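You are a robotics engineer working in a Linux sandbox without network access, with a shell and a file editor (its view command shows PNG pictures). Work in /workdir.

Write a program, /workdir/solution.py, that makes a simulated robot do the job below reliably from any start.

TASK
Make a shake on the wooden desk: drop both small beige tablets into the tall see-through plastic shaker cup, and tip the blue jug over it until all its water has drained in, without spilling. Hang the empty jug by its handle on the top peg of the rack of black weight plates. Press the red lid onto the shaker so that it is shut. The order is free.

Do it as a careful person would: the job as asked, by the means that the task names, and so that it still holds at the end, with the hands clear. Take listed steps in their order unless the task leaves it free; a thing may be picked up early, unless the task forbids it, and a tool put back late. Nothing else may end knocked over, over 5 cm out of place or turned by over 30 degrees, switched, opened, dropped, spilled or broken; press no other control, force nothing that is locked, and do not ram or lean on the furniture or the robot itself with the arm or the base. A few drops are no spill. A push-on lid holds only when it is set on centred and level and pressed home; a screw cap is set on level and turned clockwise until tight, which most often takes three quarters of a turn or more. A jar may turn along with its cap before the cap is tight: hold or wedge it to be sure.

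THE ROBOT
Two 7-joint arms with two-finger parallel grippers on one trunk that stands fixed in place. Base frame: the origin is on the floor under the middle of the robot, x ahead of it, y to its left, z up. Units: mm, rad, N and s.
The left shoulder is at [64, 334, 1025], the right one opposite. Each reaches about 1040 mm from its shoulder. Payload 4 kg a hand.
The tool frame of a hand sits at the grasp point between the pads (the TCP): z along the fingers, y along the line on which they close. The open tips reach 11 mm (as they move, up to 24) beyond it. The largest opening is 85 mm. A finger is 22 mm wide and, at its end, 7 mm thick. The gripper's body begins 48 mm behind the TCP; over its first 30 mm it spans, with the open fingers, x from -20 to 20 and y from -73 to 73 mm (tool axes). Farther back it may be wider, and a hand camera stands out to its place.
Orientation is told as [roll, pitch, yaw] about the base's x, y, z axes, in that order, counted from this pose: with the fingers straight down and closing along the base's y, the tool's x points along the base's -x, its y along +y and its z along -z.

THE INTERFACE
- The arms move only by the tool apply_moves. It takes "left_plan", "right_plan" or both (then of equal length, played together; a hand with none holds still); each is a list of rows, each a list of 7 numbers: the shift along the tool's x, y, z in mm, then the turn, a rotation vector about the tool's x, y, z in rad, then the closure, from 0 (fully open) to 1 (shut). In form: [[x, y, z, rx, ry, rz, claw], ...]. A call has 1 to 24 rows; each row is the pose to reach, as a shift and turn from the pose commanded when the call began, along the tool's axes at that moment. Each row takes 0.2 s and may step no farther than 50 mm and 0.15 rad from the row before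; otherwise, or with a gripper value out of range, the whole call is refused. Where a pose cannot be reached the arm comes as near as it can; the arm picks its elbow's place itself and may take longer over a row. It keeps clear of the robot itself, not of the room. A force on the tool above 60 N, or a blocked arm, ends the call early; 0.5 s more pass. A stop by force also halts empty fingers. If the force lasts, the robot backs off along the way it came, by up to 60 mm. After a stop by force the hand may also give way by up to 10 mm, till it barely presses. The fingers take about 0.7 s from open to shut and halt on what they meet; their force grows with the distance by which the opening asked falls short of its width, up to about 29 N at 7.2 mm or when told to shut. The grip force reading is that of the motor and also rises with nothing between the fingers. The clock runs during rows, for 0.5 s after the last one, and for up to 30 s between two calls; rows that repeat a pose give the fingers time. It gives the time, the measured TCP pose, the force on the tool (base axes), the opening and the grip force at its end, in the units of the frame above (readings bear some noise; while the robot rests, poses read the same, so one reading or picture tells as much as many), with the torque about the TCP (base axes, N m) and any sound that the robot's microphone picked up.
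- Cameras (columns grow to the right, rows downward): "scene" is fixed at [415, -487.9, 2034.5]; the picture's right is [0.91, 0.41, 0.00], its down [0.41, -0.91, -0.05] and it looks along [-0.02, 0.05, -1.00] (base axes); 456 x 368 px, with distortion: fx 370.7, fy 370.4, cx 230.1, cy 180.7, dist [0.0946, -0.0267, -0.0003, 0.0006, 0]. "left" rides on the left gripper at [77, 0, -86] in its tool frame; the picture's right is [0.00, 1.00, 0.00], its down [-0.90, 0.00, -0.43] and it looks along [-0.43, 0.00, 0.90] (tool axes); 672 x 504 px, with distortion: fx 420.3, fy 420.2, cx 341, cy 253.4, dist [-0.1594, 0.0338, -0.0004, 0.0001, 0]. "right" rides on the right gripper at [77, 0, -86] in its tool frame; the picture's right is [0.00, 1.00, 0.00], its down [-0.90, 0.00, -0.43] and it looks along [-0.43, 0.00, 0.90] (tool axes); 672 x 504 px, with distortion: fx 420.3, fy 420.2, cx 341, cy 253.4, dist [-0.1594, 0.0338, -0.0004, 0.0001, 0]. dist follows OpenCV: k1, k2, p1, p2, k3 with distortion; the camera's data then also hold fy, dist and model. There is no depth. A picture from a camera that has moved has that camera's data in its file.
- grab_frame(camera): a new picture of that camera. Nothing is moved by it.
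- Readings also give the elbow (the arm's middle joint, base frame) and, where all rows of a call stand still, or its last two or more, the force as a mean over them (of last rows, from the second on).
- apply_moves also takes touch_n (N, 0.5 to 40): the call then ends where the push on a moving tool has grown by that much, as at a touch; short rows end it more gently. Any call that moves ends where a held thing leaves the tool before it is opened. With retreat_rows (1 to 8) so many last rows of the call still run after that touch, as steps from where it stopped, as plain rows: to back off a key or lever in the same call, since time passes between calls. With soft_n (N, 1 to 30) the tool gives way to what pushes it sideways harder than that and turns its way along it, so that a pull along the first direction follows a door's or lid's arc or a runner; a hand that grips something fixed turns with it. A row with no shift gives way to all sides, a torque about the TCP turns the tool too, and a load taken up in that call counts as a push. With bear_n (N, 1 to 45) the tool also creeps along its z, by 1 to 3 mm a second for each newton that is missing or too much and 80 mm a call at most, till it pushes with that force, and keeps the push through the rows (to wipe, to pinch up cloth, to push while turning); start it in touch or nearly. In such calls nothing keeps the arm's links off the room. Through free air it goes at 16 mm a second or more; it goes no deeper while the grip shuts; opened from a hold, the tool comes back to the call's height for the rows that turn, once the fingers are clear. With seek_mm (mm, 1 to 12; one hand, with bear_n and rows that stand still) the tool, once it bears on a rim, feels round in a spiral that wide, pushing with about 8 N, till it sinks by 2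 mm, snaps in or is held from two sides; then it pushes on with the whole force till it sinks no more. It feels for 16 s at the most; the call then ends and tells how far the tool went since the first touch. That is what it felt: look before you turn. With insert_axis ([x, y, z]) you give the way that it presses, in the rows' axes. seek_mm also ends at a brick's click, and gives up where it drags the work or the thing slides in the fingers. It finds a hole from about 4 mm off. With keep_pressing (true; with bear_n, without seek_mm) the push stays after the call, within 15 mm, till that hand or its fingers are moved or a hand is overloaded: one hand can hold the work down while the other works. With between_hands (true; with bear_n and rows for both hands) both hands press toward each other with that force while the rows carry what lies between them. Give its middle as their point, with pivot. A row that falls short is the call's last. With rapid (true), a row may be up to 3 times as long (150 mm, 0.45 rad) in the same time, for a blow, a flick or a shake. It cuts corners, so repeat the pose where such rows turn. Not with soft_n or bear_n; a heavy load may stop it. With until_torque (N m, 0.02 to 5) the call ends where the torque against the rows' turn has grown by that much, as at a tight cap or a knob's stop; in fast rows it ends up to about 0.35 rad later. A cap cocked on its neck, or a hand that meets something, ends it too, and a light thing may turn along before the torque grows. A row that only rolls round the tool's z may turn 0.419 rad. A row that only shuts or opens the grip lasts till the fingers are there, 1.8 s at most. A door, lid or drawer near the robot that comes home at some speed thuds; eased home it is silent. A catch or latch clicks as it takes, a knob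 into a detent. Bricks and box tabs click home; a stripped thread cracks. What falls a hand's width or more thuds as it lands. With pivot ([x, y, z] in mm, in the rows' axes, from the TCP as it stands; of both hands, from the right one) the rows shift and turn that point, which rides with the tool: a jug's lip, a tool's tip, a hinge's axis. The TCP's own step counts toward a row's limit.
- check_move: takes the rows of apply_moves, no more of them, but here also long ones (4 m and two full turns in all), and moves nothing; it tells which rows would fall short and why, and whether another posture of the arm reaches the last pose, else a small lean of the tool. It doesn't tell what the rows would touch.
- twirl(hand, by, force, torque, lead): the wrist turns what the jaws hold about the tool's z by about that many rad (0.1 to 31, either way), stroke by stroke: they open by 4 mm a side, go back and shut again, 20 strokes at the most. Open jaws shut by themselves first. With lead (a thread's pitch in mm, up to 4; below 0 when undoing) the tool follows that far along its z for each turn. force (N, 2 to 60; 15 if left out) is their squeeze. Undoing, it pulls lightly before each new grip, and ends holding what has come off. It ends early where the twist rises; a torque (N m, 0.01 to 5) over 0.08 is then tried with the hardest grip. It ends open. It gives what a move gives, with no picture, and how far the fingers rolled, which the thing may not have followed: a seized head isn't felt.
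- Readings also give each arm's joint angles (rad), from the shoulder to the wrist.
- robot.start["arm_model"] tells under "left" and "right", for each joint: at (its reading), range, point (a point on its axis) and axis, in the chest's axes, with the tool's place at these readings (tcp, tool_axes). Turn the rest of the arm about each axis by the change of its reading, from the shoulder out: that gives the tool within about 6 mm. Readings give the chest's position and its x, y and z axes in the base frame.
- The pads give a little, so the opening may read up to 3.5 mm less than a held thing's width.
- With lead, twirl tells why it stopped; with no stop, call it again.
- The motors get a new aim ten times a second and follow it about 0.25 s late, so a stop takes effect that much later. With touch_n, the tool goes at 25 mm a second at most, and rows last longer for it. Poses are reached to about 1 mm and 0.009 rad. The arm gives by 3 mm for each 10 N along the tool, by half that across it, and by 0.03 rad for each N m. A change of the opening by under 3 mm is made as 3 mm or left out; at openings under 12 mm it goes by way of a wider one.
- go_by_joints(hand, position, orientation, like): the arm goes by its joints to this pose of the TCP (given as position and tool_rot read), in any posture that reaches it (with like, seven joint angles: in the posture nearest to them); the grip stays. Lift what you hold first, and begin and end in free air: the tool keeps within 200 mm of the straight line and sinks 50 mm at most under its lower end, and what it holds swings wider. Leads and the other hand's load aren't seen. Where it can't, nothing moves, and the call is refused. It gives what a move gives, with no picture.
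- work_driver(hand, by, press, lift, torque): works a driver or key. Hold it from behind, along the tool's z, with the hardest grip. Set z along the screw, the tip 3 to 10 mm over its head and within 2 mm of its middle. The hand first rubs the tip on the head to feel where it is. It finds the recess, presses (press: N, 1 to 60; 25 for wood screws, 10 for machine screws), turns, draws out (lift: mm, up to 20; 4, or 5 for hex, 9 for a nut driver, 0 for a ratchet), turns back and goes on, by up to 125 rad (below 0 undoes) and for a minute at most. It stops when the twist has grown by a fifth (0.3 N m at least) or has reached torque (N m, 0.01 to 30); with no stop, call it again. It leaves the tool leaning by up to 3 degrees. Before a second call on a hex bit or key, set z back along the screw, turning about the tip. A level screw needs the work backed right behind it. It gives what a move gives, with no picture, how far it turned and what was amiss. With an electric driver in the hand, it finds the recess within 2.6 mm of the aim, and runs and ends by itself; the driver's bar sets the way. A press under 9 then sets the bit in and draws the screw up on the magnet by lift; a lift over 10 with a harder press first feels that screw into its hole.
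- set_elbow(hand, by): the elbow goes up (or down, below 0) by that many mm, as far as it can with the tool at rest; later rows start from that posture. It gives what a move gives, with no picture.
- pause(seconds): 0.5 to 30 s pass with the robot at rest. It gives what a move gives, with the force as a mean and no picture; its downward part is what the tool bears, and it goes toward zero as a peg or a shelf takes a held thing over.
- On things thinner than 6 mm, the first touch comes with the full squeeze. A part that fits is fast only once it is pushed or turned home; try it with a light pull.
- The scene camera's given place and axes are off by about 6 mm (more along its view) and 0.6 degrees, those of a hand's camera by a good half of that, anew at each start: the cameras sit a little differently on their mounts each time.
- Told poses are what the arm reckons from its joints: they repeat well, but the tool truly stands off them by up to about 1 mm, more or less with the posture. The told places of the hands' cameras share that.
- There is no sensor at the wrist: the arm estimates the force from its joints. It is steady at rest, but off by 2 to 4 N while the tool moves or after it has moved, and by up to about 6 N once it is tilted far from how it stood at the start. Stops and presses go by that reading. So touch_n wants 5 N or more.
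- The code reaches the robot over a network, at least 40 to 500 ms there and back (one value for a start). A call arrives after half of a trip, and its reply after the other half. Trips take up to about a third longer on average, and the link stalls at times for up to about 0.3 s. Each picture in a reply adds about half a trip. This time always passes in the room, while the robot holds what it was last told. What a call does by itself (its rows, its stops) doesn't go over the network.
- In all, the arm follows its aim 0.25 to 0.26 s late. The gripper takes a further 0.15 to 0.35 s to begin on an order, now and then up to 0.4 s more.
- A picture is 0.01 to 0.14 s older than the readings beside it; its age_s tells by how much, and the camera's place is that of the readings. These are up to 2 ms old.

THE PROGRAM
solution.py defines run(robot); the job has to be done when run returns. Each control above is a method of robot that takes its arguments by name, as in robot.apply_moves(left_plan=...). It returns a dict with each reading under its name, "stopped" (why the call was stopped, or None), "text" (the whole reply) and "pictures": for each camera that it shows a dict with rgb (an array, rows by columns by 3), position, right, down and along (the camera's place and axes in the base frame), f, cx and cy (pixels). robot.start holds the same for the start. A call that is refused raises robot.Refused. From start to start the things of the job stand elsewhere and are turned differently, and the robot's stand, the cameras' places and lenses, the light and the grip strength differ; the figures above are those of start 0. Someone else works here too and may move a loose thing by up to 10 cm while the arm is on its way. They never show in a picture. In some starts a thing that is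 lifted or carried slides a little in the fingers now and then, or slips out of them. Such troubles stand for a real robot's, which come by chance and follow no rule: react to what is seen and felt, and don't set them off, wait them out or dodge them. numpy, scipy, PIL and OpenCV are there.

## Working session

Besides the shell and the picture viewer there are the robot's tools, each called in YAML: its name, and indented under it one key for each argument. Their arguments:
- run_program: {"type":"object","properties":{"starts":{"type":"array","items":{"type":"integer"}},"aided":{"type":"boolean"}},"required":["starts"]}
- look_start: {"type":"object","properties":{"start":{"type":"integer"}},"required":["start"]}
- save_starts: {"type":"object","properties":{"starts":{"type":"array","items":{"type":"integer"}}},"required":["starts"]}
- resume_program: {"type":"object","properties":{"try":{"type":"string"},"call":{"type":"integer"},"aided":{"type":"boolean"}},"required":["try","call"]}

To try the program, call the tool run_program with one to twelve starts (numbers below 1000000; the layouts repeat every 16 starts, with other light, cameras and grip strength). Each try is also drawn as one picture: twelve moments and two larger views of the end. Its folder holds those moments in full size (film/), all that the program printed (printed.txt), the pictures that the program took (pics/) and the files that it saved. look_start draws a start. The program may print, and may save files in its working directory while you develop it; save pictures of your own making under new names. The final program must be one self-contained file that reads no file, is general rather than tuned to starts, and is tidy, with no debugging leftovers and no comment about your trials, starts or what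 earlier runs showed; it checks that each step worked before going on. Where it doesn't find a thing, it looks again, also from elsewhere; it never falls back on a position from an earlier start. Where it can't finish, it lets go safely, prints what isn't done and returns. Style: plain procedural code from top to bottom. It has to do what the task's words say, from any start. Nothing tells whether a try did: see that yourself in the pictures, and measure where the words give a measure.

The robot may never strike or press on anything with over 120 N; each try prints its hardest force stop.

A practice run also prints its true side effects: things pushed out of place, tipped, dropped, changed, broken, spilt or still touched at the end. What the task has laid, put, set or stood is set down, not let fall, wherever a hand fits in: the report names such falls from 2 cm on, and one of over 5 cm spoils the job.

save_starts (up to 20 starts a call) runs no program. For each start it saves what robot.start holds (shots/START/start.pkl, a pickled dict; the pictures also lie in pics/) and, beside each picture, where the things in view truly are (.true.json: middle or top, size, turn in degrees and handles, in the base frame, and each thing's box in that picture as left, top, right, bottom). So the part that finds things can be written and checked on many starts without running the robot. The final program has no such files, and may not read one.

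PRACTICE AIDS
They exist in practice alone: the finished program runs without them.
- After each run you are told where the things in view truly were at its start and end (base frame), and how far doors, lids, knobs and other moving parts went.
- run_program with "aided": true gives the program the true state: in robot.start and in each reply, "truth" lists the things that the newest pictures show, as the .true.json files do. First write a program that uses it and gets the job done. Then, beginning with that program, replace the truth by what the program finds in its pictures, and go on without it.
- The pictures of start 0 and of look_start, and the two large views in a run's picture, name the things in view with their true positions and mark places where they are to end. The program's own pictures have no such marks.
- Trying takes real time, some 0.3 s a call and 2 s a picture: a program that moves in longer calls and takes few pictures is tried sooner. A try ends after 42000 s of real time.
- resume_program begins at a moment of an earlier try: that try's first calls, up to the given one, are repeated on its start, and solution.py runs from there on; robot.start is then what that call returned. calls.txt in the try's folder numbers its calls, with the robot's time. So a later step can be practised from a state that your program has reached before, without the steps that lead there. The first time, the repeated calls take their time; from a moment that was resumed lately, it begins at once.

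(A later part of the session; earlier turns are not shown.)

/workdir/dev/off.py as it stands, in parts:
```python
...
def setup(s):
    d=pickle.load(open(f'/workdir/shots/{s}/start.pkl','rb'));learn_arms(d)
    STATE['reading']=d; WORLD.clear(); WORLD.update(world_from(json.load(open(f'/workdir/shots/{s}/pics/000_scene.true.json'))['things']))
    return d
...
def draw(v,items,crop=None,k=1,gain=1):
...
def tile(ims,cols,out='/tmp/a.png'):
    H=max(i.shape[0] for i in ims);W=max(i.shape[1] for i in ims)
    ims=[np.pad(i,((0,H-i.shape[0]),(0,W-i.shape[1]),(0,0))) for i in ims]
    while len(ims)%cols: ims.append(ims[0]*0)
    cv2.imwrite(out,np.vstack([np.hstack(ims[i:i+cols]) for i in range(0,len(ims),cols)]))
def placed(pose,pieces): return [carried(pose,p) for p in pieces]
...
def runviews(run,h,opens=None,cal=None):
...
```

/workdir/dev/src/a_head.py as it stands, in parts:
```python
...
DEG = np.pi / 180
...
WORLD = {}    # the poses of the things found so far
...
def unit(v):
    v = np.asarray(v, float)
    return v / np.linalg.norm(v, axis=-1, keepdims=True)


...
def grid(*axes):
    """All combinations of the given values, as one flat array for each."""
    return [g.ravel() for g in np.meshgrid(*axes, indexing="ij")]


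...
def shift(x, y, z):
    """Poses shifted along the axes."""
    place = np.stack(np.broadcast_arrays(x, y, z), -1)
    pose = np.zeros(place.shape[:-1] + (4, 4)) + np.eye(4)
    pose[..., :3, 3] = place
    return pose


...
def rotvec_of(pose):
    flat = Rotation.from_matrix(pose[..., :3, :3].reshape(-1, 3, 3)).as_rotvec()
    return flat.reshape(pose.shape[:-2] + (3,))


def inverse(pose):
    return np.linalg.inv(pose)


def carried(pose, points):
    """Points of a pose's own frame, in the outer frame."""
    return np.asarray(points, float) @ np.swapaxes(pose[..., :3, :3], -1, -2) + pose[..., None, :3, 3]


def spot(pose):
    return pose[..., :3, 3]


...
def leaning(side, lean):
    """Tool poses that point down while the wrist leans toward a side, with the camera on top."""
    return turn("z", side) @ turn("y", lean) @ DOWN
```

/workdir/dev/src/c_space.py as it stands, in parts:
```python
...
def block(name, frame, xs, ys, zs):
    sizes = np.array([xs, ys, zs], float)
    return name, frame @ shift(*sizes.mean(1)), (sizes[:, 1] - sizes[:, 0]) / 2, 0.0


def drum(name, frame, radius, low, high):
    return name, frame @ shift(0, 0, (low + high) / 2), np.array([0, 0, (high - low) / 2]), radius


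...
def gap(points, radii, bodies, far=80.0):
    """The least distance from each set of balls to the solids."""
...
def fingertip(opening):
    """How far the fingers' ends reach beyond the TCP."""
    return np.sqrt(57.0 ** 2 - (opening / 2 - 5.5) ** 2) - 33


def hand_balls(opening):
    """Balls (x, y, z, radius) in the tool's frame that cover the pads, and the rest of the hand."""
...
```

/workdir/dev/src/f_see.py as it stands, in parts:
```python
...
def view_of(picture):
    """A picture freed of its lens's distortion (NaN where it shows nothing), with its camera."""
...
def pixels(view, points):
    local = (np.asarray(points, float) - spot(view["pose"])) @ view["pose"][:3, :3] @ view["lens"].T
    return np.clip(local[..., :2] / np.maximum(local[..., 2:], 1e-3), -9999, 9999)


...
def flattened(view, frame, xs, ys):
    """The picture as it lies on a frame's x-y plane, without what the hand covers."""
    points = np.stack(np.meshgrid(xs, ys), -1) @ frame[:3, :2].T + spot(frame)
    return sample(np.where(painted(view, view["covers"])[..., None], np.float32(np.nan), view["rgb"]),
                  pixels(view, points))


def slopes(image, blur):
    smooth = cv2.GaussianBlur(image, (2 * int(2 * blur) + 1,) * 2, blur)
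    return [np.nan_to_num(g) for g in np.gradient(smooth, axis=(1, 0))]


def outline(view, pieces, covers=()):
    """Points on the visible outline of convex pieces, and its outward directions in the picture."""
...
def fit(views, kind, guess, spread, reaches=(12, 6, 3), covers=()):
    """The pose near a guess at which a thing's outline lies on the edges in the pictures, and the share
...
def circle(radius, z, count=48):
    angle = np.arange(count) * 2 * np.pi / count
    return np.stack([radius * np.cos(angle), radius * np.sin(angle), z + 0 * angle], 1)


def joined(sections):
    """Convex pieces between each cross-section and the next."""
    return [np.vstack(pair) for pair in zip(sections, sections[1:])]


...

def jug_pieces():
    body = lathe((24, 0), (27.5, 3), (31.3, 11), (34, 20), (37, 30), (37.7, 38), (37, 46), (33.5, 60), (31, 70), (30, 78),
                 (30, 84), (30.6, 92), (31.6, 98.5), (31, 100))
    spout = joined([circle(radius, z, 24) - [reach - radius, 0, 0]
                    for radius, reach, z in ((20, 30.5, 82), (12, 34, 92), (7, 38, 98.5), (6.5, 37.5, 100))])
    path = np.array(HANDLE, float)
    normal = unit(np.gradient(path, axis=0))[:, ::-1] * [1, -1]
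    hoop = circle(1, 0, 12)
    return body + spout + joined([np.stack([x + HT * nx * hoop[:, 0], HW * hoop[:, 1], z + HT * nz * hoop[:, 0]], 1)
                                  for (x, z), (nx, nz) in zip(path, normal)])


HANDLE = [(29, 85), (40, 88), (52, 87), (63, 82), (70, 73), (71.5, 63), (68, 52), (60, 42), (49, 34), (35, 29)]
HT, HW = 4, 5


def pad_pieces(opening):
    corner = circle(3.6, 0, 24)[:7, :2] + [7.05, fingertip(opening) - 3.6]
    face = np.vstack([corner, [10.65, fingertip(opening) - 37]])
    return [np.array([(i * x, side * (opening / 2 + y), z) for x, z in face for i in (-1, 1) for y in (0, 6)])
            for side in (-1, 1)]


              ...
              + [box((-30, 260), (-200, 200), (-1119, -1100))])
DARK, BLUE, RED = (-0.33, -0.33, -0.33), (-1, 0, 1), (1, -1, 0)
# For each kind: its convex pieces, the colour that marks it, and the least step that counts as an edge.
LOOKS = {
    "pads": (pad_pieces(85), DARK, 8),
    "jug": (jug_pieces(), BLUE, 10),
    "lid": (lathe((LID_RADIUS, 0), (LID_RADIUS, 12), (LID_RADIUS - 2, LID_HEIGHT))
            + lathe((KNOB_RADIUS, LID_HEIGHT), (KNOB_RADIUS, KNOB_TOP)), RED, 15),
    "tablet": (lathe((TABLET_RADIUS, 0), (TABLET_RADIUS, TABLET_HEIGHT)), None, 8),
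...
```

View /tmp/a.png

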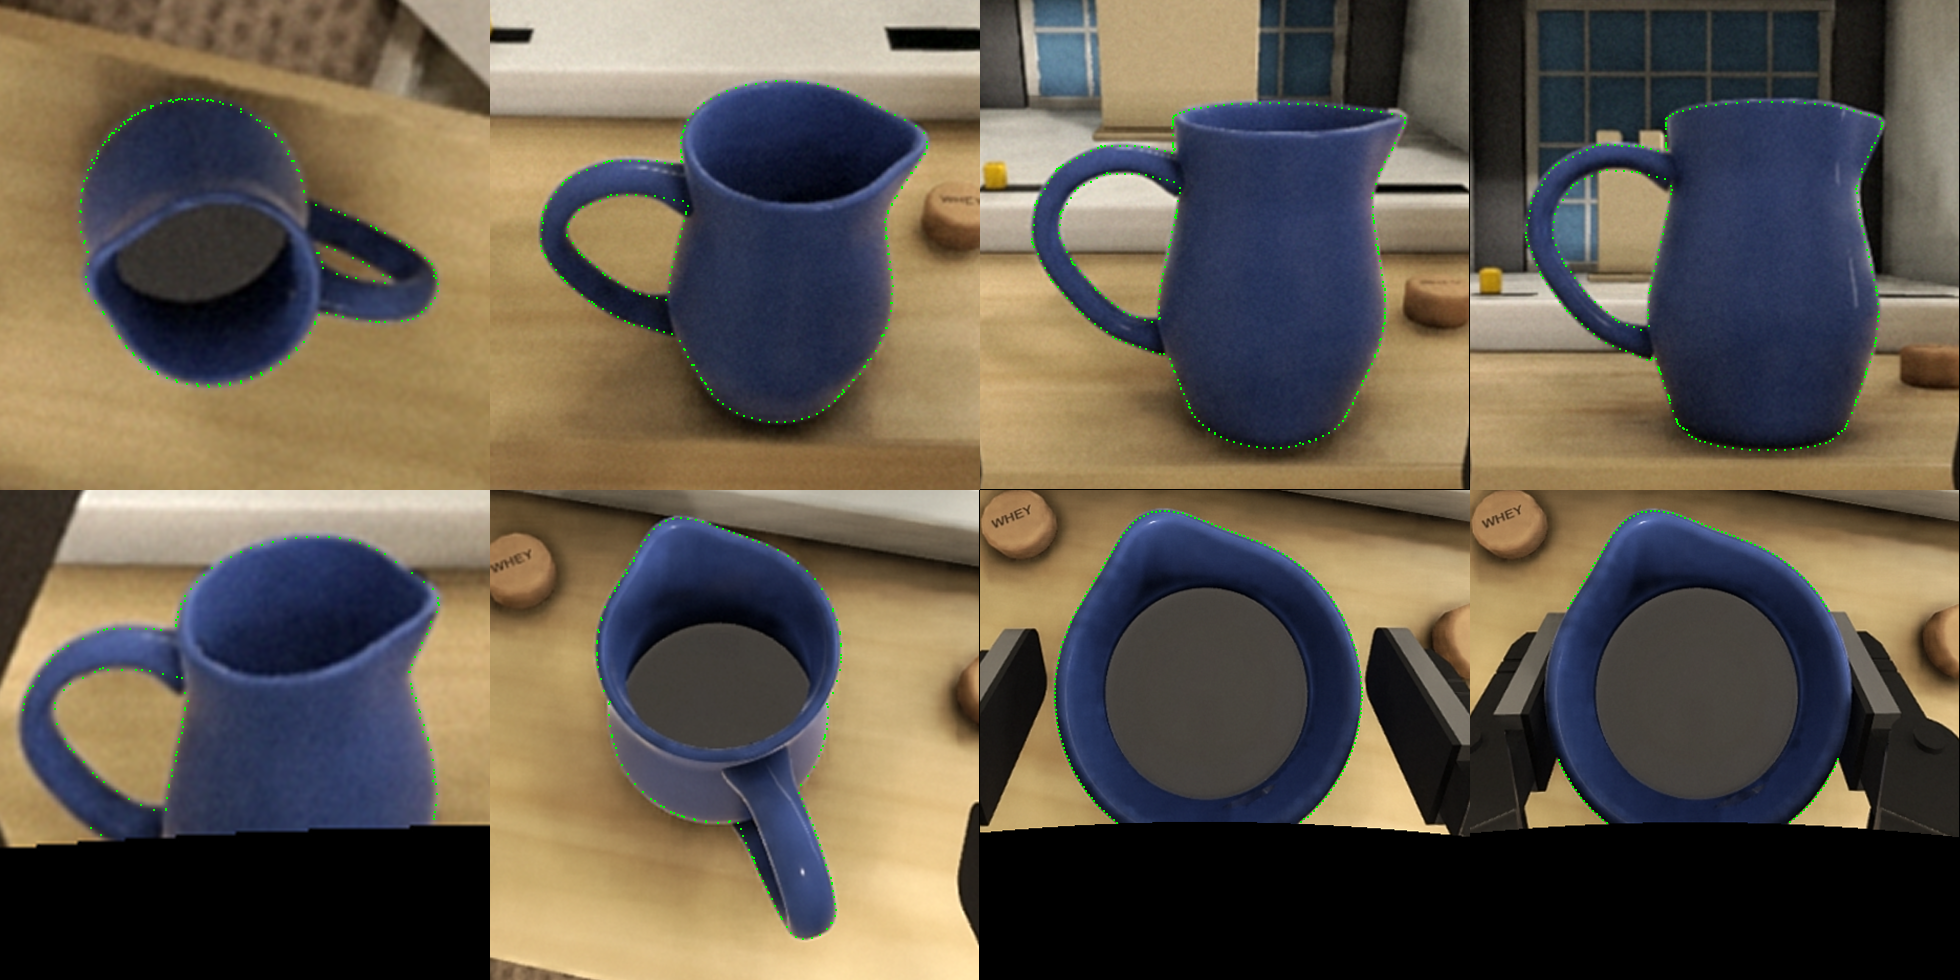

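```bash
cd /workdir; python3 - <<'EOF'
p='dev/src/f_see.py'
s=open(p).read()
a=s.index('def jug_pieces'); b=s.index('def pad_pieces')
s=s[:a]+'''def jug_pieces():
    """Rings (radius, height, the spout's bulge) for the body, and an oval tube for the handle."""
    rings = [(24.7, 0, 0), (27.6, 3, 0), (30.5, 11, 0), (33.4, 20, 0), (36.3, 30, 0), (37.1, 38, 0), (36.4, 46, 0),
             (33.1, 60, 0), (30.9, 70, 0), (29.4, 78, 0.4), (30, 85, 2.4), (31.1, 92, 4.5), (31.3, 98.6, 7.5),
             (31.1, 100.1, 7.5)]
    bulge = np.exp(-(np.linspace(-180, 174, 60) / 19.6) ** 2)
    body = [circle(radius + spout * bulge, z, 60) for radius, z, spout in rings]
    path = np.array([(29, 85), (40.1, 87.8), (52.1, 88.1), (63.5, 82.6), (70, 73.1), (71.7, 63.4), (67.5, 52.6),
                     (59.9, 41.9), (49.5, 32.6), (34.8, 26.5)])
    across, (out, side, _) = unit(np.gradient(path, axis=0)), circle(1, 0, 16).T
    handle = [np.stack([x + 4.1 * dz * out, 6.4 * side, z - 4.1 * dx * out], 1) for (x, z), (dx, dz) in zip(path, across)]
    return joined(body) + joined(handle)


'''+s[b:]
s=s.replace('(-0.33, -0.33, -0.33), (-1, 0, 1), (1, -1, 0)','(-0.33, -0.33, -0.33), (-1, -0.2, 0.9), (1, -1, 0)')
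open(p,'w').write(s)
EOF
cat > /tmp/y.py <<'EOF'
exec(open('/workdir/dev/off.py').read())
setup(3); ks=[12,14,18,21,24,26,29,31,34,36,39,42,46,53,56,59,61]
W=runviews('006_start3','right',{k:63 for k in ks},[0,7,9]); J3=WORLD['jug']
g=inverse(J3)@W[12]['tool']
true=[0,0,0,10,10,20,31,45,66,85,107,107,46,48,48,48,48]
ims=[]
for k,t in zip(ks,true):
    v=W[k]; t0=time.time(); T=v['tool']; guess=T@inverse(g)
    pieces=LOOKS['jug'][0]; LOOKS['held']=(placed(inverse(g),pieces),)+LOOKS['jug'][1:]
    P,sh=fit([v],'held',T,(4,0.7,4,1.5,12,1.5),(40,25,12,6,3,3))
    J=P@inverse(g); E=inverse(T)@P
    print(k,t,round(np.degrees(np.arccos(J[2,2])),1),spot(E),rotvec_of(E)/DEG,round(sh,2),carried(J,[(18.5,0,50)])[0].round(),round(time.time()-t0,2))
    if k in(21,24,39,53): ims.append(draw(v,[(outline(v,placed(J,pieces))[0],(0,255,0))],crop=(200,250,580,560),k=1.3,gain=1.3))
tile(ims,4)
EOF
time python3 /tmp/y.py
```

```text
offset [-0.1  -0.82  6.52] 0.8434343434343434
12 0 0.7 [0.07 0.22 0.16] [ 0.1   0.71 -0.11] 0.81 [ 462. -669.  830.] 0.03
14 0 1.8 [-0.    0.22  0.33] [0.05 1.64 0.02] 0.79 [ 462. -670.  924.] 0.04
18 0 1.9 [0.06 0.24 0.29] [ 0.1   1.84 -0.04] 0.83 [ 336. -614.  924.] 0.03
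21 10 8.5 [0.01 0.23 0.29] [ 0.11  1.61 -0.11] 0.81 [ 323. -617.  944.] 0.03
24 10 10.3 [-6.79  0.   -0.9 ] [-0.26 15.56 -1.26] 0.8 [ 301. -623.  960.] 0.04
26 20 45.9 [-7.6  -0.   -3.79] [ -0.04 -12.76  -0.12] 0.45 [ 314. -626.  972.] 0.04
29 31 57.3 [-8.03 -0.01 -3.78] [  0.15 -13.25  -0.29] 0.47 [ 314. -626.  972.] 0.03
31 45 45.6 [-6.78 -0.01 -0.9 ] [-0.12 15.69 -1.18] 0.79 [ 303. -622.  964.] 0.03
34 66 65.8 [-6.88  0.02 -0.84] [-0.08 15.67 -1.26] 0.78 [ 293. -625.  986.] 0.03
36 85 83.2 [-6.47 -0.02 -0.89] [ 0.23 17.8  -0.47] 0.48 [ 274. -630. 1004.] 0.03
39 107 107.5 [-7.23  0.07 -0.95] [ 0.22 15.41 -0.05] 0.42 [ 245. -640. 1019.] 0.03
42 107 107.5 [-6.9   0.04 -0.85] [-0.12 15.72 -1.17] 0.83 [ 244. -639. 1019.] 0.04
46 46 45.9 [-6.84  0.01 -0.87] [-0.09 15.74 -1.18] 0.9 [ 303. -622. 1024.] 0.04
53 48 48.3 [-8.83 -0.01 -0.02] [ 0.37 17.14 -1.25] 0.69 [ 469.  -77. 1077.] 0.04
56 48 48.1 [-8.92 -0.09  0.16] [ 0.32 17.23 -1.13] 0.7 [ 500.  -76. 1076.] 0.03
59 48 85.4 [-11.09  -0.2   -4.69] [  0.22 -22.77   1.05] 0.61 [ 490.  -77. 1106.] 0.03
61 48 66.1 [ 0.66 -0.12  0.35] [-0.04 -2.02 -0.07] 0.04 [ 497.  -70. 1085.] 0.03
real	0m1.911s
user	0m2.042s
sys	0m0.252s
```

View /tmp/a.png

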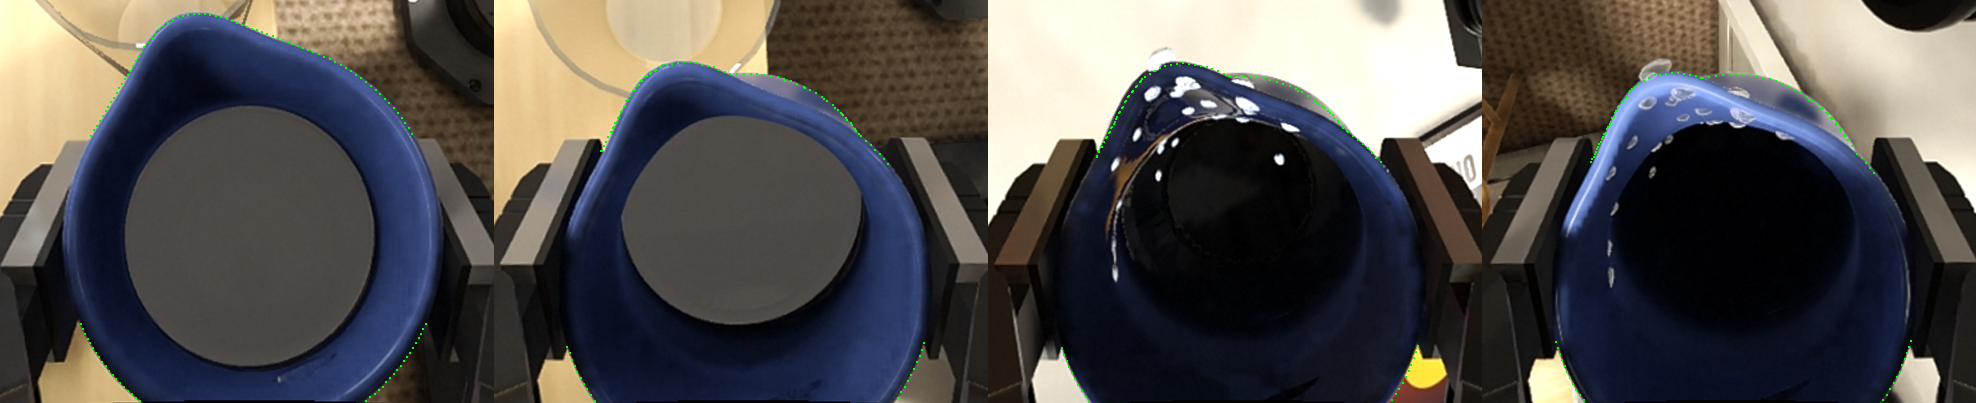

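```bash
cd /workdir; cat > /tmp/y.py <<'EOF'
exec(open('/workdir/dev/off.py').read())
Z=[0,3,11,20,30,38,46,60,70,78,85,92,98.6,100.1,100.2];R=[24.7,27.6,30.5,33.4,36.3,37.1,36.4,33.1,30.9,29.4,30,31.1,31.3,31.1,0]
x,z=grid(np.linspace(-11,11,89),np.linspace(-20,fingertip(62.5),151))
def widths(g):
    P=carried(g,np.stack([x,0*x,z],1)); y=np.sqrt(np.maximum(np.interp(P[:,2],Z,R)**2-P[:,0]**2,0))
    lo=P[:,2]<80; return 2*y[lo].max(),2*y[~lo].max(),P[lo][np.argmax(y[lo])][[0,2]],P[~lo][np.argmax(y[~lo])][[0,2]]
print(widths(shift(0,0,82)@leaning(0,45*DEG)@shift(0,0,-2)))
for lean in (0,15,30,45,60):
  for s in (0,-3):
    for h in np.arange(75,95,.25):
        g=shift(0,0,h)@leaning(0,lean*DEG)@shift(0,0,s); w=widths(g)
        if w[0]<62.75: print(lean,s,h,w,'body gap',gap(carried(g,hand_balls(62)[1][:,:3]),hand_balls(62)[1][:,3],[drum('j',np.eye(4),31,0,100),block('j',np.eye(4),(0,76),(-6,6),(24,92))]).round(1)); break
EOF
python3 /tmp/y.py
```

```text
(np.float64(64.51049520387441), np.float64(62.56540388089729), array([-3.43, 63.01]), array([ 1.  , 98.55]))
0 0 85.75 (np.float64(62.724930167488786), np.float64(62.58981361353795), array([ 0. , 67.9]), array([ 0.  , 98.43])) body gap 14.1
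0 -3 82.75 (np.float64(62.724930167488786), np.float64(62.58981361353795), array([ 0. , 67.9]), array([ 0.  , 98.43])) body gap 14.1
15 0 86.75 (np.float64(62.670929856857676), np.float64(62.597317496273945), array([ 1.9 , 67.76]), array([ 0.06, 98.56])) body gap 14.1
15 -3 83.5 (np.float64(62.73423953452606), np.float64(62.5931434061176), array([ 1.95, 67.6 ]), array([ 0.42, 98.58])) body gap 14.0
30 0 89.0 (np.float64(62.651069380940335), np.float64(62.594754163084076), array([ 0.6 , 68.04]), array([-0.26, 98.55])) body gap 14.6
30 -3 86.0 (np.float64(62.698870866689305), np.float64(62.5971631530315), array([ 2.1 , 67.64]), array([ 0.03, 98.55])) body gap 14.9
45 0 86.75 (np.float64(62.661814693561794), np.float64(62.59468893551218), array([-4.85, 66.35]), array([ 0.1 , 98.52])) body gap 13.6
45 -3 85.75 (np.float64(62.676985617973), np.float64(62.59754866683098), array([-2.72, 67.47]), array([ 0.09, 98.56])) body gap 14.9
60 0 81.75 (np.float64(62.72674465643485), np.float64(62.35787800514438), array([-4.06, 66.7 ]), array([ 0.46, 94.72])) body gap 0.8
60 -3 81.75 (np.float64(62.72665924421152), np.float64(62.357778883298685), array([-4.08, 66.69]), array([ 0.65, 94.83])) body gap 3.1
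```

```bash
cd /workdir; cat > /tmp/y.py <<'EOF'
exec(open('/workdir/dev/off.py').read())
ims=[]
def add(v,P,z,R,items=[]):
    c=pixels(v,carried(P,[(0,0,z)]))[0]; dist=np.linalg.norm(spot(v['pose'])-spot(P)-[0,0,z]); r=v['lens'][0,0]*R/dist
    ims.append(draw(v,items,crop=(c[0]-r,c[1]-r,c[0]+r,c[1]+r),k=195/r,gain=1.1))
setup(8); V=runviews('003_start8','right'); C=WORLD['cup']
for k in (4,20,22,24): add(V[k],C,90,95,[(carried(C,circle(37,150,12)),(0,255,0))])
add(V[4],WORLD['lid'],10,60); add(V[24],WORLD['lid'],10,60); add(V[4],WORLD['tablets'][0],8,40)
setup(3); W=runviews('006_start3','right',{},[0,7,9]); C=WORLD['cup']
for k in (18,21,29,46): add(W[k],C,150,55,[(carried(C,circle(37,150,12)),(0,255,0))])
add(W[7],WORLD['tablets'][0],8,40)
for s,c in ((4,'right'),(7,'right'),(5,'scene')):
    d=setup(s); add(view_of(d['pictures'][c]),WORLD['cup'],80,130)
tile(ims,5)
EOF
python3 /tmp/y.py
```

```text
offset [ 1.38 -1.48 -2.74] 0.6414141414141414
offset [-0.1  -0.82  6.52] 0.8434343434343434
```

View /tmp/a.png

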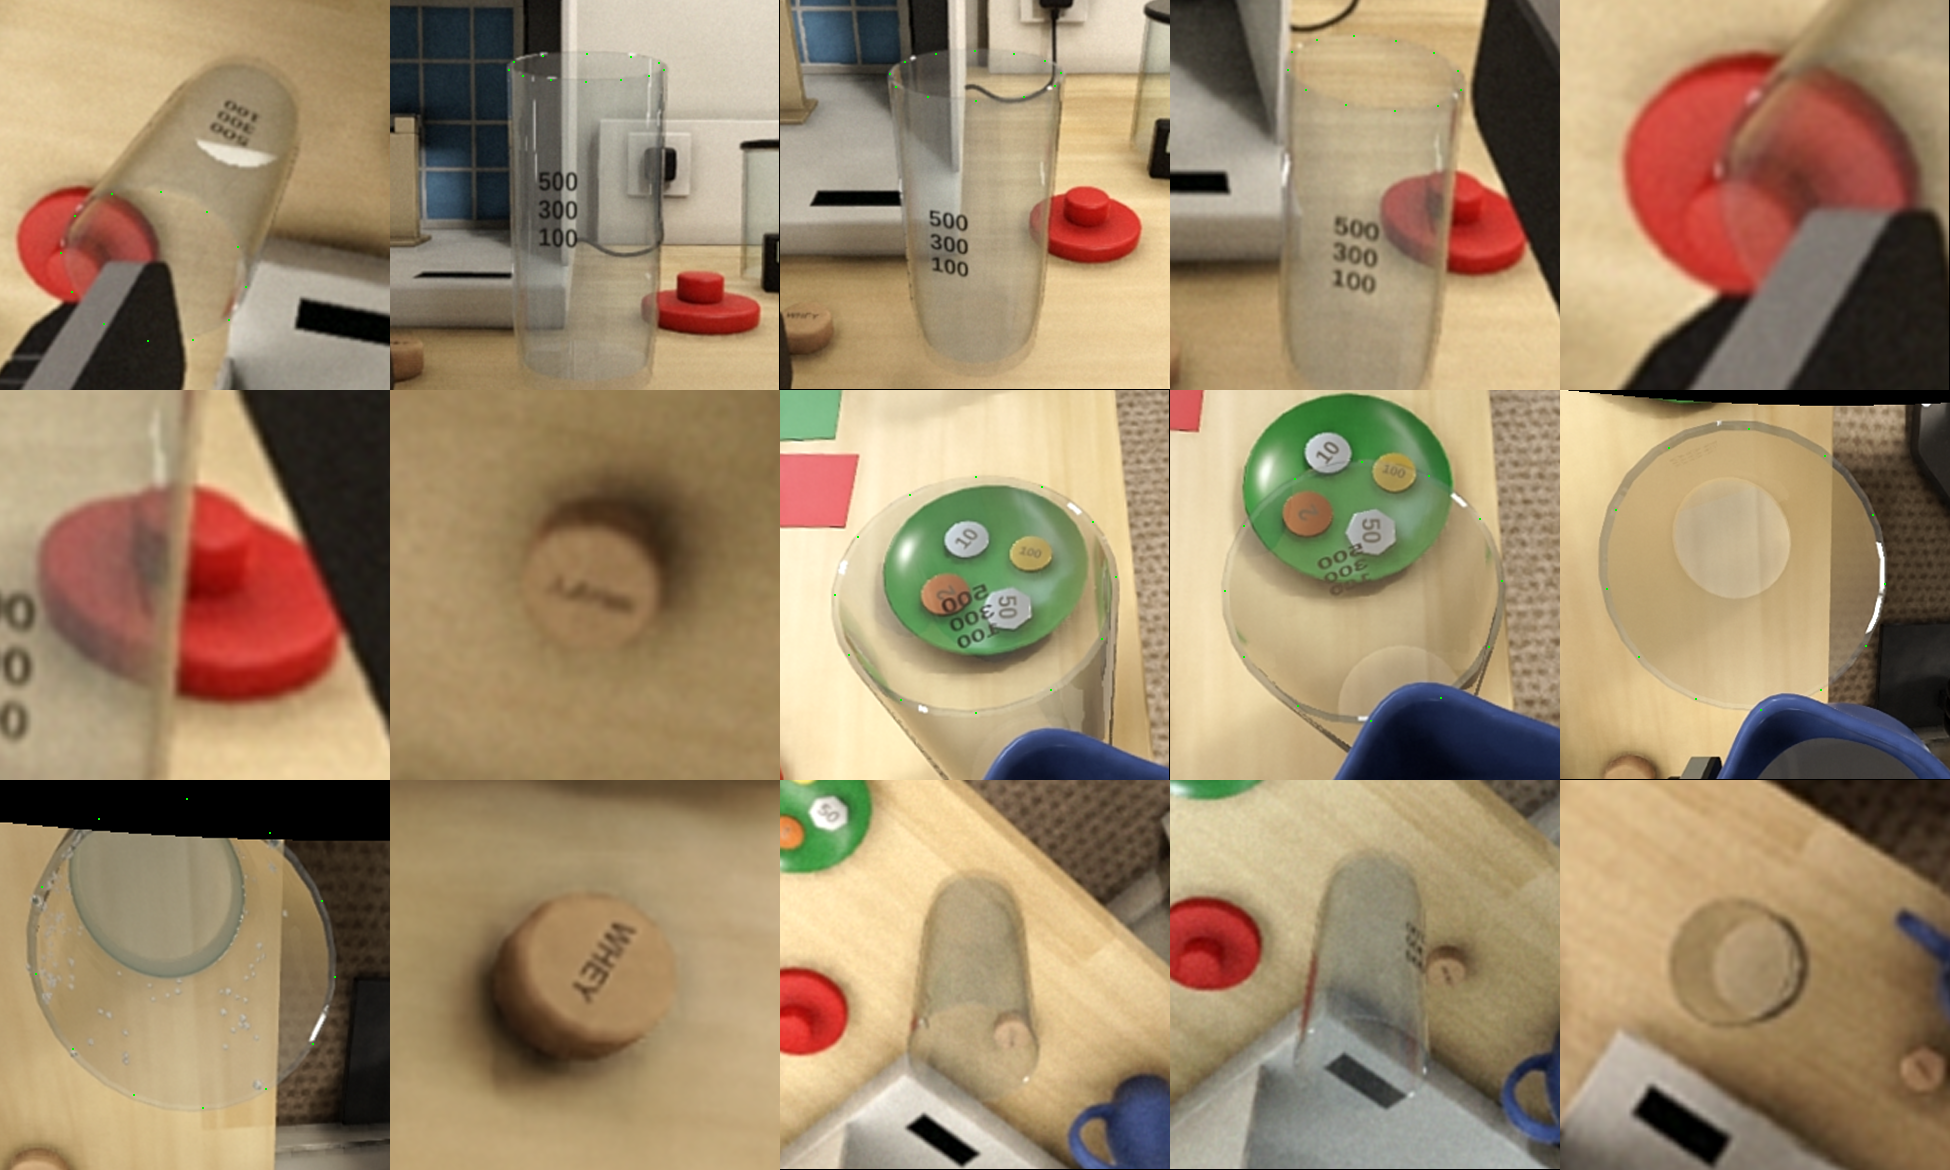

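```bash
cd /workdir; cat >> dev/src/f_see.py <<'EOF'


def ring_scores(view, height, radius, xs, ys):
    """For each place on the desk, how well edges at a height run round it at a radius (up to 1).
    Only their direction counts, so that a faint rim does as well as a bold one."""
    step = xs[1] - xs[0]
    rgb = np.sqrt(np.maximum(flattened(view, WORLD["desk"] @ shift(0, 0, height), xs, ys), 0) + 10)
    gx, gy = slopes(rgb @ np.float32([[0.33, 1, 0.7], [0.33, 0, -1], [0.33, -1, 0.3]]), 1.0)
    power = (gx ** 2 + gy ** 2).sum(-1)
    if not power.any():
        return power
    power += 3 * np.median(power[power > 0])
    reach = np.arange(-int(radius / step) - 4, int(radius / step) + 5) * step
    x, y = np.meshgrid(reach, reach)
    band, angle = np.exp(-((np.hypot(x, y) - radius) / (0.7 + 0.7 * step)) ** 2), 2 * np.arctan2(y, x)
    fields = ((gx ** 2 - gy ** 2).sum(-1), band * np.cos(angle)), ((2 * gx * gy).sum(-1), band * np.sin(angle))
    return sum(cv2.filter2D(field / power, -1, kernel / band.sum(), borderType=cv2.BORDER_CONSTANT)
               for field, kernel in fields)


def peaks(scores, xs, ys, apart, count):
    """The highest scores that lie apart from each other, with their poses on the desk."""
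    x, y = np.meshgrid(xs, ys)
    scores, found = scores.copy(), []
    for _ in range(count):
        best = np.unravel_index(np.argmax(scores), scores.shape)
        distance = np.hypot(x - x[best], y - y[best])
        weights = np.maximum(scores - 0.7 * scores[best], 0) * (distance < 3) + 1e-9 * (distance == 0)
        found.append((scores[best], WORLD["desk"] @ shift(np.average(x, weights=weights), np.average(y, weights=weights), 0)))
        scores[distance < apart] = 0
    return found
EOF
cat > /tmp/y.py <<'EOF'
exec(open('/workdir/dev/off.py').read())
xs,ys=np.arange(-1000,40,1.),np.arange(-350,60,1.)
def rep(tag,v):
    t=time.time()
    pk=peaks(ring_scores(v,150,36.5,xs,ys),xs,ys,15,3)
    print(tag,'cup',[(round(float(s),2),spot(inverse(WORLD['cup'])@p)[:2].round(1).tolist()) for s,p in pk],round(time.time()-t,2))
    pk=peaks(ring_scores(v,15,14.7,xs,ys),xs,ys,15,5)
    print('      tab',[(round(float(s),2),min((spot(inverse(T)@p)[:2].round(0).tolist() for T in WORLD['tablets']),key=np.linalg.norm)) for s,p in pk])
setup(8); V=runviews('003_start8','right')
for k in (0,4,6,13,20,22,24): rep(k,V[k])
setup(3); W=runviews('006_start3','right',{k:63 for k in range(12,60)},[0,7,9])
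for k in (7,9,18,21,24,26,29,31,34,46): rep(k,W[k])
for s in (4,5,7,11,12,13):
    d=setup(s); rep(f'{s}r',view_of(d['pictures']['right'])); rep(f'{s}s',view_of(d['pictures']['scene']))
EOF
python3 /tmp/y.py
```

```text
offset [ 1.38 -1.48 -2.74] 0.6414141414141414
0 cup [(0.51, [136.0, 129.0]), (0.39, [116.0, 128.9]), (0.36, [126.4, 141.6])] 0.12
      tab [(0.53, [-71.0, -73.0]), (0.52, [-2.0, 2.0]), (0.45, [-150.0, -44.0]), (0.44, [106.0, 53.0]), (0.4, [94.0, 41.0])]
4 cup [(0.94, [-109.0, 97.1]), (0.55, [162.0, 117.0]), (0.48, [-99.6, 109.4])] 0.1
      tab [(0.97, [-273.0, 15.0]), (0.86, [-307.0, 26.0]), (0.79, [-261.0, 47.0]), (0.66, [-295.0, 61.0]), (0.55, [1.0, 2.0])]
6 cup [(0.95, [-105.9, 96.0]), (0.57, [162.1, 115.0]), (0.45, [-93.5, 105.5])] 0.11
      tab [(0.97, [-273.0, 15.0]), (0.87, [-307.0, 26.0]), (0.78, [-261.0, 47.0]), (0.6, [-295.0, 61.0]), (0.55, [-0.0, 2.0])]
13 cup [(0.36, [-116.0, -157.0]), (0.33, [256.7, 110.0]), (0.33, [199.0, 23.0])] 0.1
      tab [(0.68, [-198.0, -140.0]), (0.63, [10.0, 23.0]), (0.59, [-0.0, -0.0]), (0.47, [-3.0, -138.0]), (0.47, [-2.0, -1.0])]
20 cup [(0.35, [-1.0, 6.9]), (0.32, [57.9, 70.9]), (0.31, [41.5, 69.9])] 0.11
      tab [(0.46, [-174.0, -108.0]), (0.44, [-260.0, 35.0]), (0.43, [-195.0, -195.0]), (0.42, [-317.0, -28.0]), (0.4, [29.0, -202.0])]
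22 cup [(0.52, [-142.9, -115.1]), (0.48, [-148.1, -143.0]), (0.35, [-152.1, -127.7])] 0.11
      tab [(0.78, [-182.0, -139.0]), (0.72, [-307.0, 30.0]), (0.6, [-174.0, -109.0]), (0.55, [-273.0, 17.0]), (0.47, [13.0, -141.0])]
24 cup [(0.47, [-161.9, -162.0]), (0.39, [-0.9, -2.0]), (0.37, [-153.1, -189.9])] 0.1
      tab [(0.56, [162.0, 8.0]), (0.53, [2.0, 24.0]), (0.52, [6.0, -138.0]), (0.49, [-36.0, -137.0]), (0.48, [1.0, -1.0])]
offset [-0.1  -0.82  6.52] 0.8434343434343434
7 cup [(0.36, [229.9, -8.0]), (0.31, [264.1, -8.0]), (0.29, [335.1, -69.9])] 0.11
      tab [(0.89, [-1.0, 1.0]), (0.75, [1.0, 0.0]), (0.53, [68.0, -90.0]), (0.47, [145.0, -90.0]), (0.44, [12.0, 13.0])]
9 cup [(0.18, [275.9, -20.8]), (0.16, [235.0, -21.6]), (0.14, [250.8, -85.2])] 0.1
      tab [(0.89, [-1.0, 1.0]), (0.57, [73.0, -90.0]), (0.49, [-1.0, -0.0]), (0.45, [28.0, -99.0]), (0.44, [-15.0, -100.0])]
18 cup [(0.56, [2.1, -0.0]), (0.39, [96.0, 23.0]), (0.34, [102.1, 37.5])] 0.11
      tab [(0.76, [-244.0, 31.0]), (0.75, [-277.0, 43.0]), (0.64, [-150.0, -97.0]), (0.63, [-264.0, 78.0]), (0.53, [-231.0, 63.0])]
21 cup [(0.63, [89.9, 28.0]), (0.39, [-23.0, 1.9]), (0.36, [0.1, -0.6])] 0.1
      tab [(0.85, [-245.0, 32.0]), (0.67, [-147.0, -96.0]), (0.66, [-279.0, 42.0]), (0.58, [-267.0, 79.0]), (0.55, [-271.0, 15.0])]
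24 cup [(0.73, [77.0, 23.1]), (0.46, [-0.4, -1.1]), (0.34, [-55.1, -4.3])] 0.11
      tab [(0.89, [-247.0, 31.0]), (0.85, [-281.0, 42.0]), (0.75, [-144.0, -96.0]), (0.64, [-268.0, 76.0]), (0.63, [-268.0, 13.0])]
26 cup [(0.68, [82.1, 25.1]), (0.58, [-0.1, -0.8]), (0.34, [69.1, 15.7])] 0.11
      tab [(0.72, [-233.0, 64.0]), (0.49, [-58.0, 83.0]), (0.49, [-247.0, 31.0]), (0.46, [-145.0, -88.0]), (0.38, [-68.0, 182.0])]
29 cup [(0.59, [76.3, 24.8]), (0.58, [-0.2, -0.9]), (0.39, [97.0, 30.8])] 0.11
      tab [(0.54, [-24.0, 92.0]), (0.53, [-57.0, 145.0]), (0.42, [-8.0, 1.0]), (0.35, [-67.0, 114.0]), (0.33, [-102.0, 143.0])]
31 cup [(0.67, [99.1, 30.9]), (0.55, [0.6, -0.5]), (0.29, [35.8, 60.9])] 0.1
      tab [(0.79, [-0.0, -0.0]), (0.46, [44.0, 101.0]), (0.4, [-14.0, 6.0]), (0.35, [-2.0, 150.0]), (0.34, [-28.0, 141.0])]
34 cup [(0.4, [1.8, -0.7]), (0.31, [162.1, 35.2]), (0.27, [143.9, 39.9])] 0.1
      tab [(0.6, [1.0, -0.0]), (0.58, [3.0, -1.0]), (0.45, [-14.0, 1.0]), (0.44, [-24.0, 3.0]), (0.36, [-9.0, 176.0])]
46 cup [(0.5, [1.7, -0.3]), (0.4, [153.1, 42.0]), (0.3, [161.1, 55.6])] 0.11
      tab [(0.84, [-0.0, -1.0]), (0.41, [49.0, -96.0]), (0.4, [67.0, 133.0]), (0.37, [-44.0, 142.0]), (0.36, [66.0, 116.0])]
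4r cup [(0.67, [-158.5, -90.4]), (0.53, [70.6, 99.2]), (0.47, [54.7, 96.7])] 0.11
      tab [(0.97, [-180.0, -161.0]), (0.9, [-329.0, -422.0]), (0.79, [-213.0, -178.0]), (0.76, [-195.0, -129.0]), (0.73, [-230.0, -144.0])]
4s cup [(0.96, [89.6, -69.8]), (0.73, [180.1, 165.0]), (0.62, [6.2, 3.9])] 0.11
      tab [(0.91, [-199.0, -170.0]), (0.9, [-167.0, -152.0]), (0.8, [-215.0, -137.0]), (0.74, [-182.0, -123.0]), (0.67, [-328.0, -408.0])]
5r cup [(0.66, [-282.4, -119.8]), (0.58, [-290.0, -105.1]), (0.46, [-155.2, -129.7])] 0.11
      tab [(0.98, [-282.0, -272.0]), (0.86, [-332.0, -255.0]), (0.82, [-315.0, -290.0]), (0.81, [-297.0, -240.0]), (0.67, [-100.0, -292.0])]
5s cup [(0.95, [-23.8, -146.7]), (0.61, [-8.7, -4.6]), (0.54, [-176.4, -132.6])] 0.12
      tab [(0.86, [-317.0, -285.0]), (0.86, [-284.0, -266.0]), (0.84, [-332.0, -252.0]), (0.83, [-298.0, -237.0]), (0.7, [-454.0, -520.0])]
7r cup [(0.64, [-220.6, -66.3]), (0.53, [17.0, 126.0]), (0.52, [-95.2, -83.8])] 0.11
      tab [(0.96, [-190.0, -163.0]), (0.88, [-335.0, -427.0]), (0.78, [-238.0, -146.0]), (0.74, [-204.0, -131.0]), (0.72, [-222.0, -180.0])]
7s cup [(0.94, [73.6, -80.3]), (0.76, [164.2, 165.8]), (0.51, [-94.6, -231.7])] 0.11
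      tab [(0.87, [-202.0, -197.0]), (0.83, [-218.0, -163.0]), (0.82, [-169.0, -178.0]), (0.69, [-184.0, -149.0]), (0.59, [5.0, -11.0])]
11r cup [(0.57, [-165.9, -28.2]), (0.52, [-40.6, -38.8]), (0.38, [79.5, 142.1])] 0.11
      tab [(0.98, [-90.0, -182.0]), (0.89, [-231.0, -452.0]), (0.83, [-139.0, -165.0]), (0.76, [-105.0, -150.0]), (0.75, [-123.0, -199.0])]
11s cup [(0.95, [113.4, -123.8]), (0.67, [-44.3, -117.4]), (0.59, [-6.8, 6.4])] 0.1
      tab [(0.96, [-133.0, -164.0]), (0.95, [-118.0, -197.0]), (0.92, [-85.0, -183.0]), (0.91, [-101.0, -148.0]), (0.65, [-112.0, -145.0])]
12r cup [(0.73, [-179.5, -87.7]), (0.58, [-53.6, -97.5]), (0.5, [34.7, 126.5])] 0.11
      tab [(0.98, [-100.0, -207.0]), (0.91, [-150.0, -190.0]), (0.88, [-133.0, -225.0]), (0.88, [-241.0, -472.0]), (0.84, [-115.0, -175.0])]
12s cup [(0.74, [197.4, 150.7]), (0.62, [147.8, -101.1]), (0.62, [-4.1, -87.7])] 0.11
      tab [(0.91, [-140.0, -179.0]), (0.91, [-106.0, -164.0]), (0.83, [-90.0, -192.0]), (0.76, [-126.0, -212.0]), (0.63, [-3.0, 6.0])]
13r cup [(0.74, [-192.5, -46.4]), (0.43, [-64.4, -62.5]), (0.34, [-274.3, -159.5])] 0.1
      tab [(0.97, [-129.0, -226.0]), (0.86, [-178.0, -209.0]), (0.86, [-162.0, -244.0]), (0.84, [-144.0, -194.0]), (0.55, [37.0, -387.0])]
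13s cup [(0.97, [51.5, -119.1]), (0.79, [129.2, 125.5]), (0.61, [2.0, -4.5])] 0.11
      tab [(0.91, [-158.0, -254.0]), (0.87, [-127.0, -235.0]), (0.85, [-173.0, -220.0]), (0.81, [-139.0, -206.0]), (0.56, [37.0, -247.0])]
```

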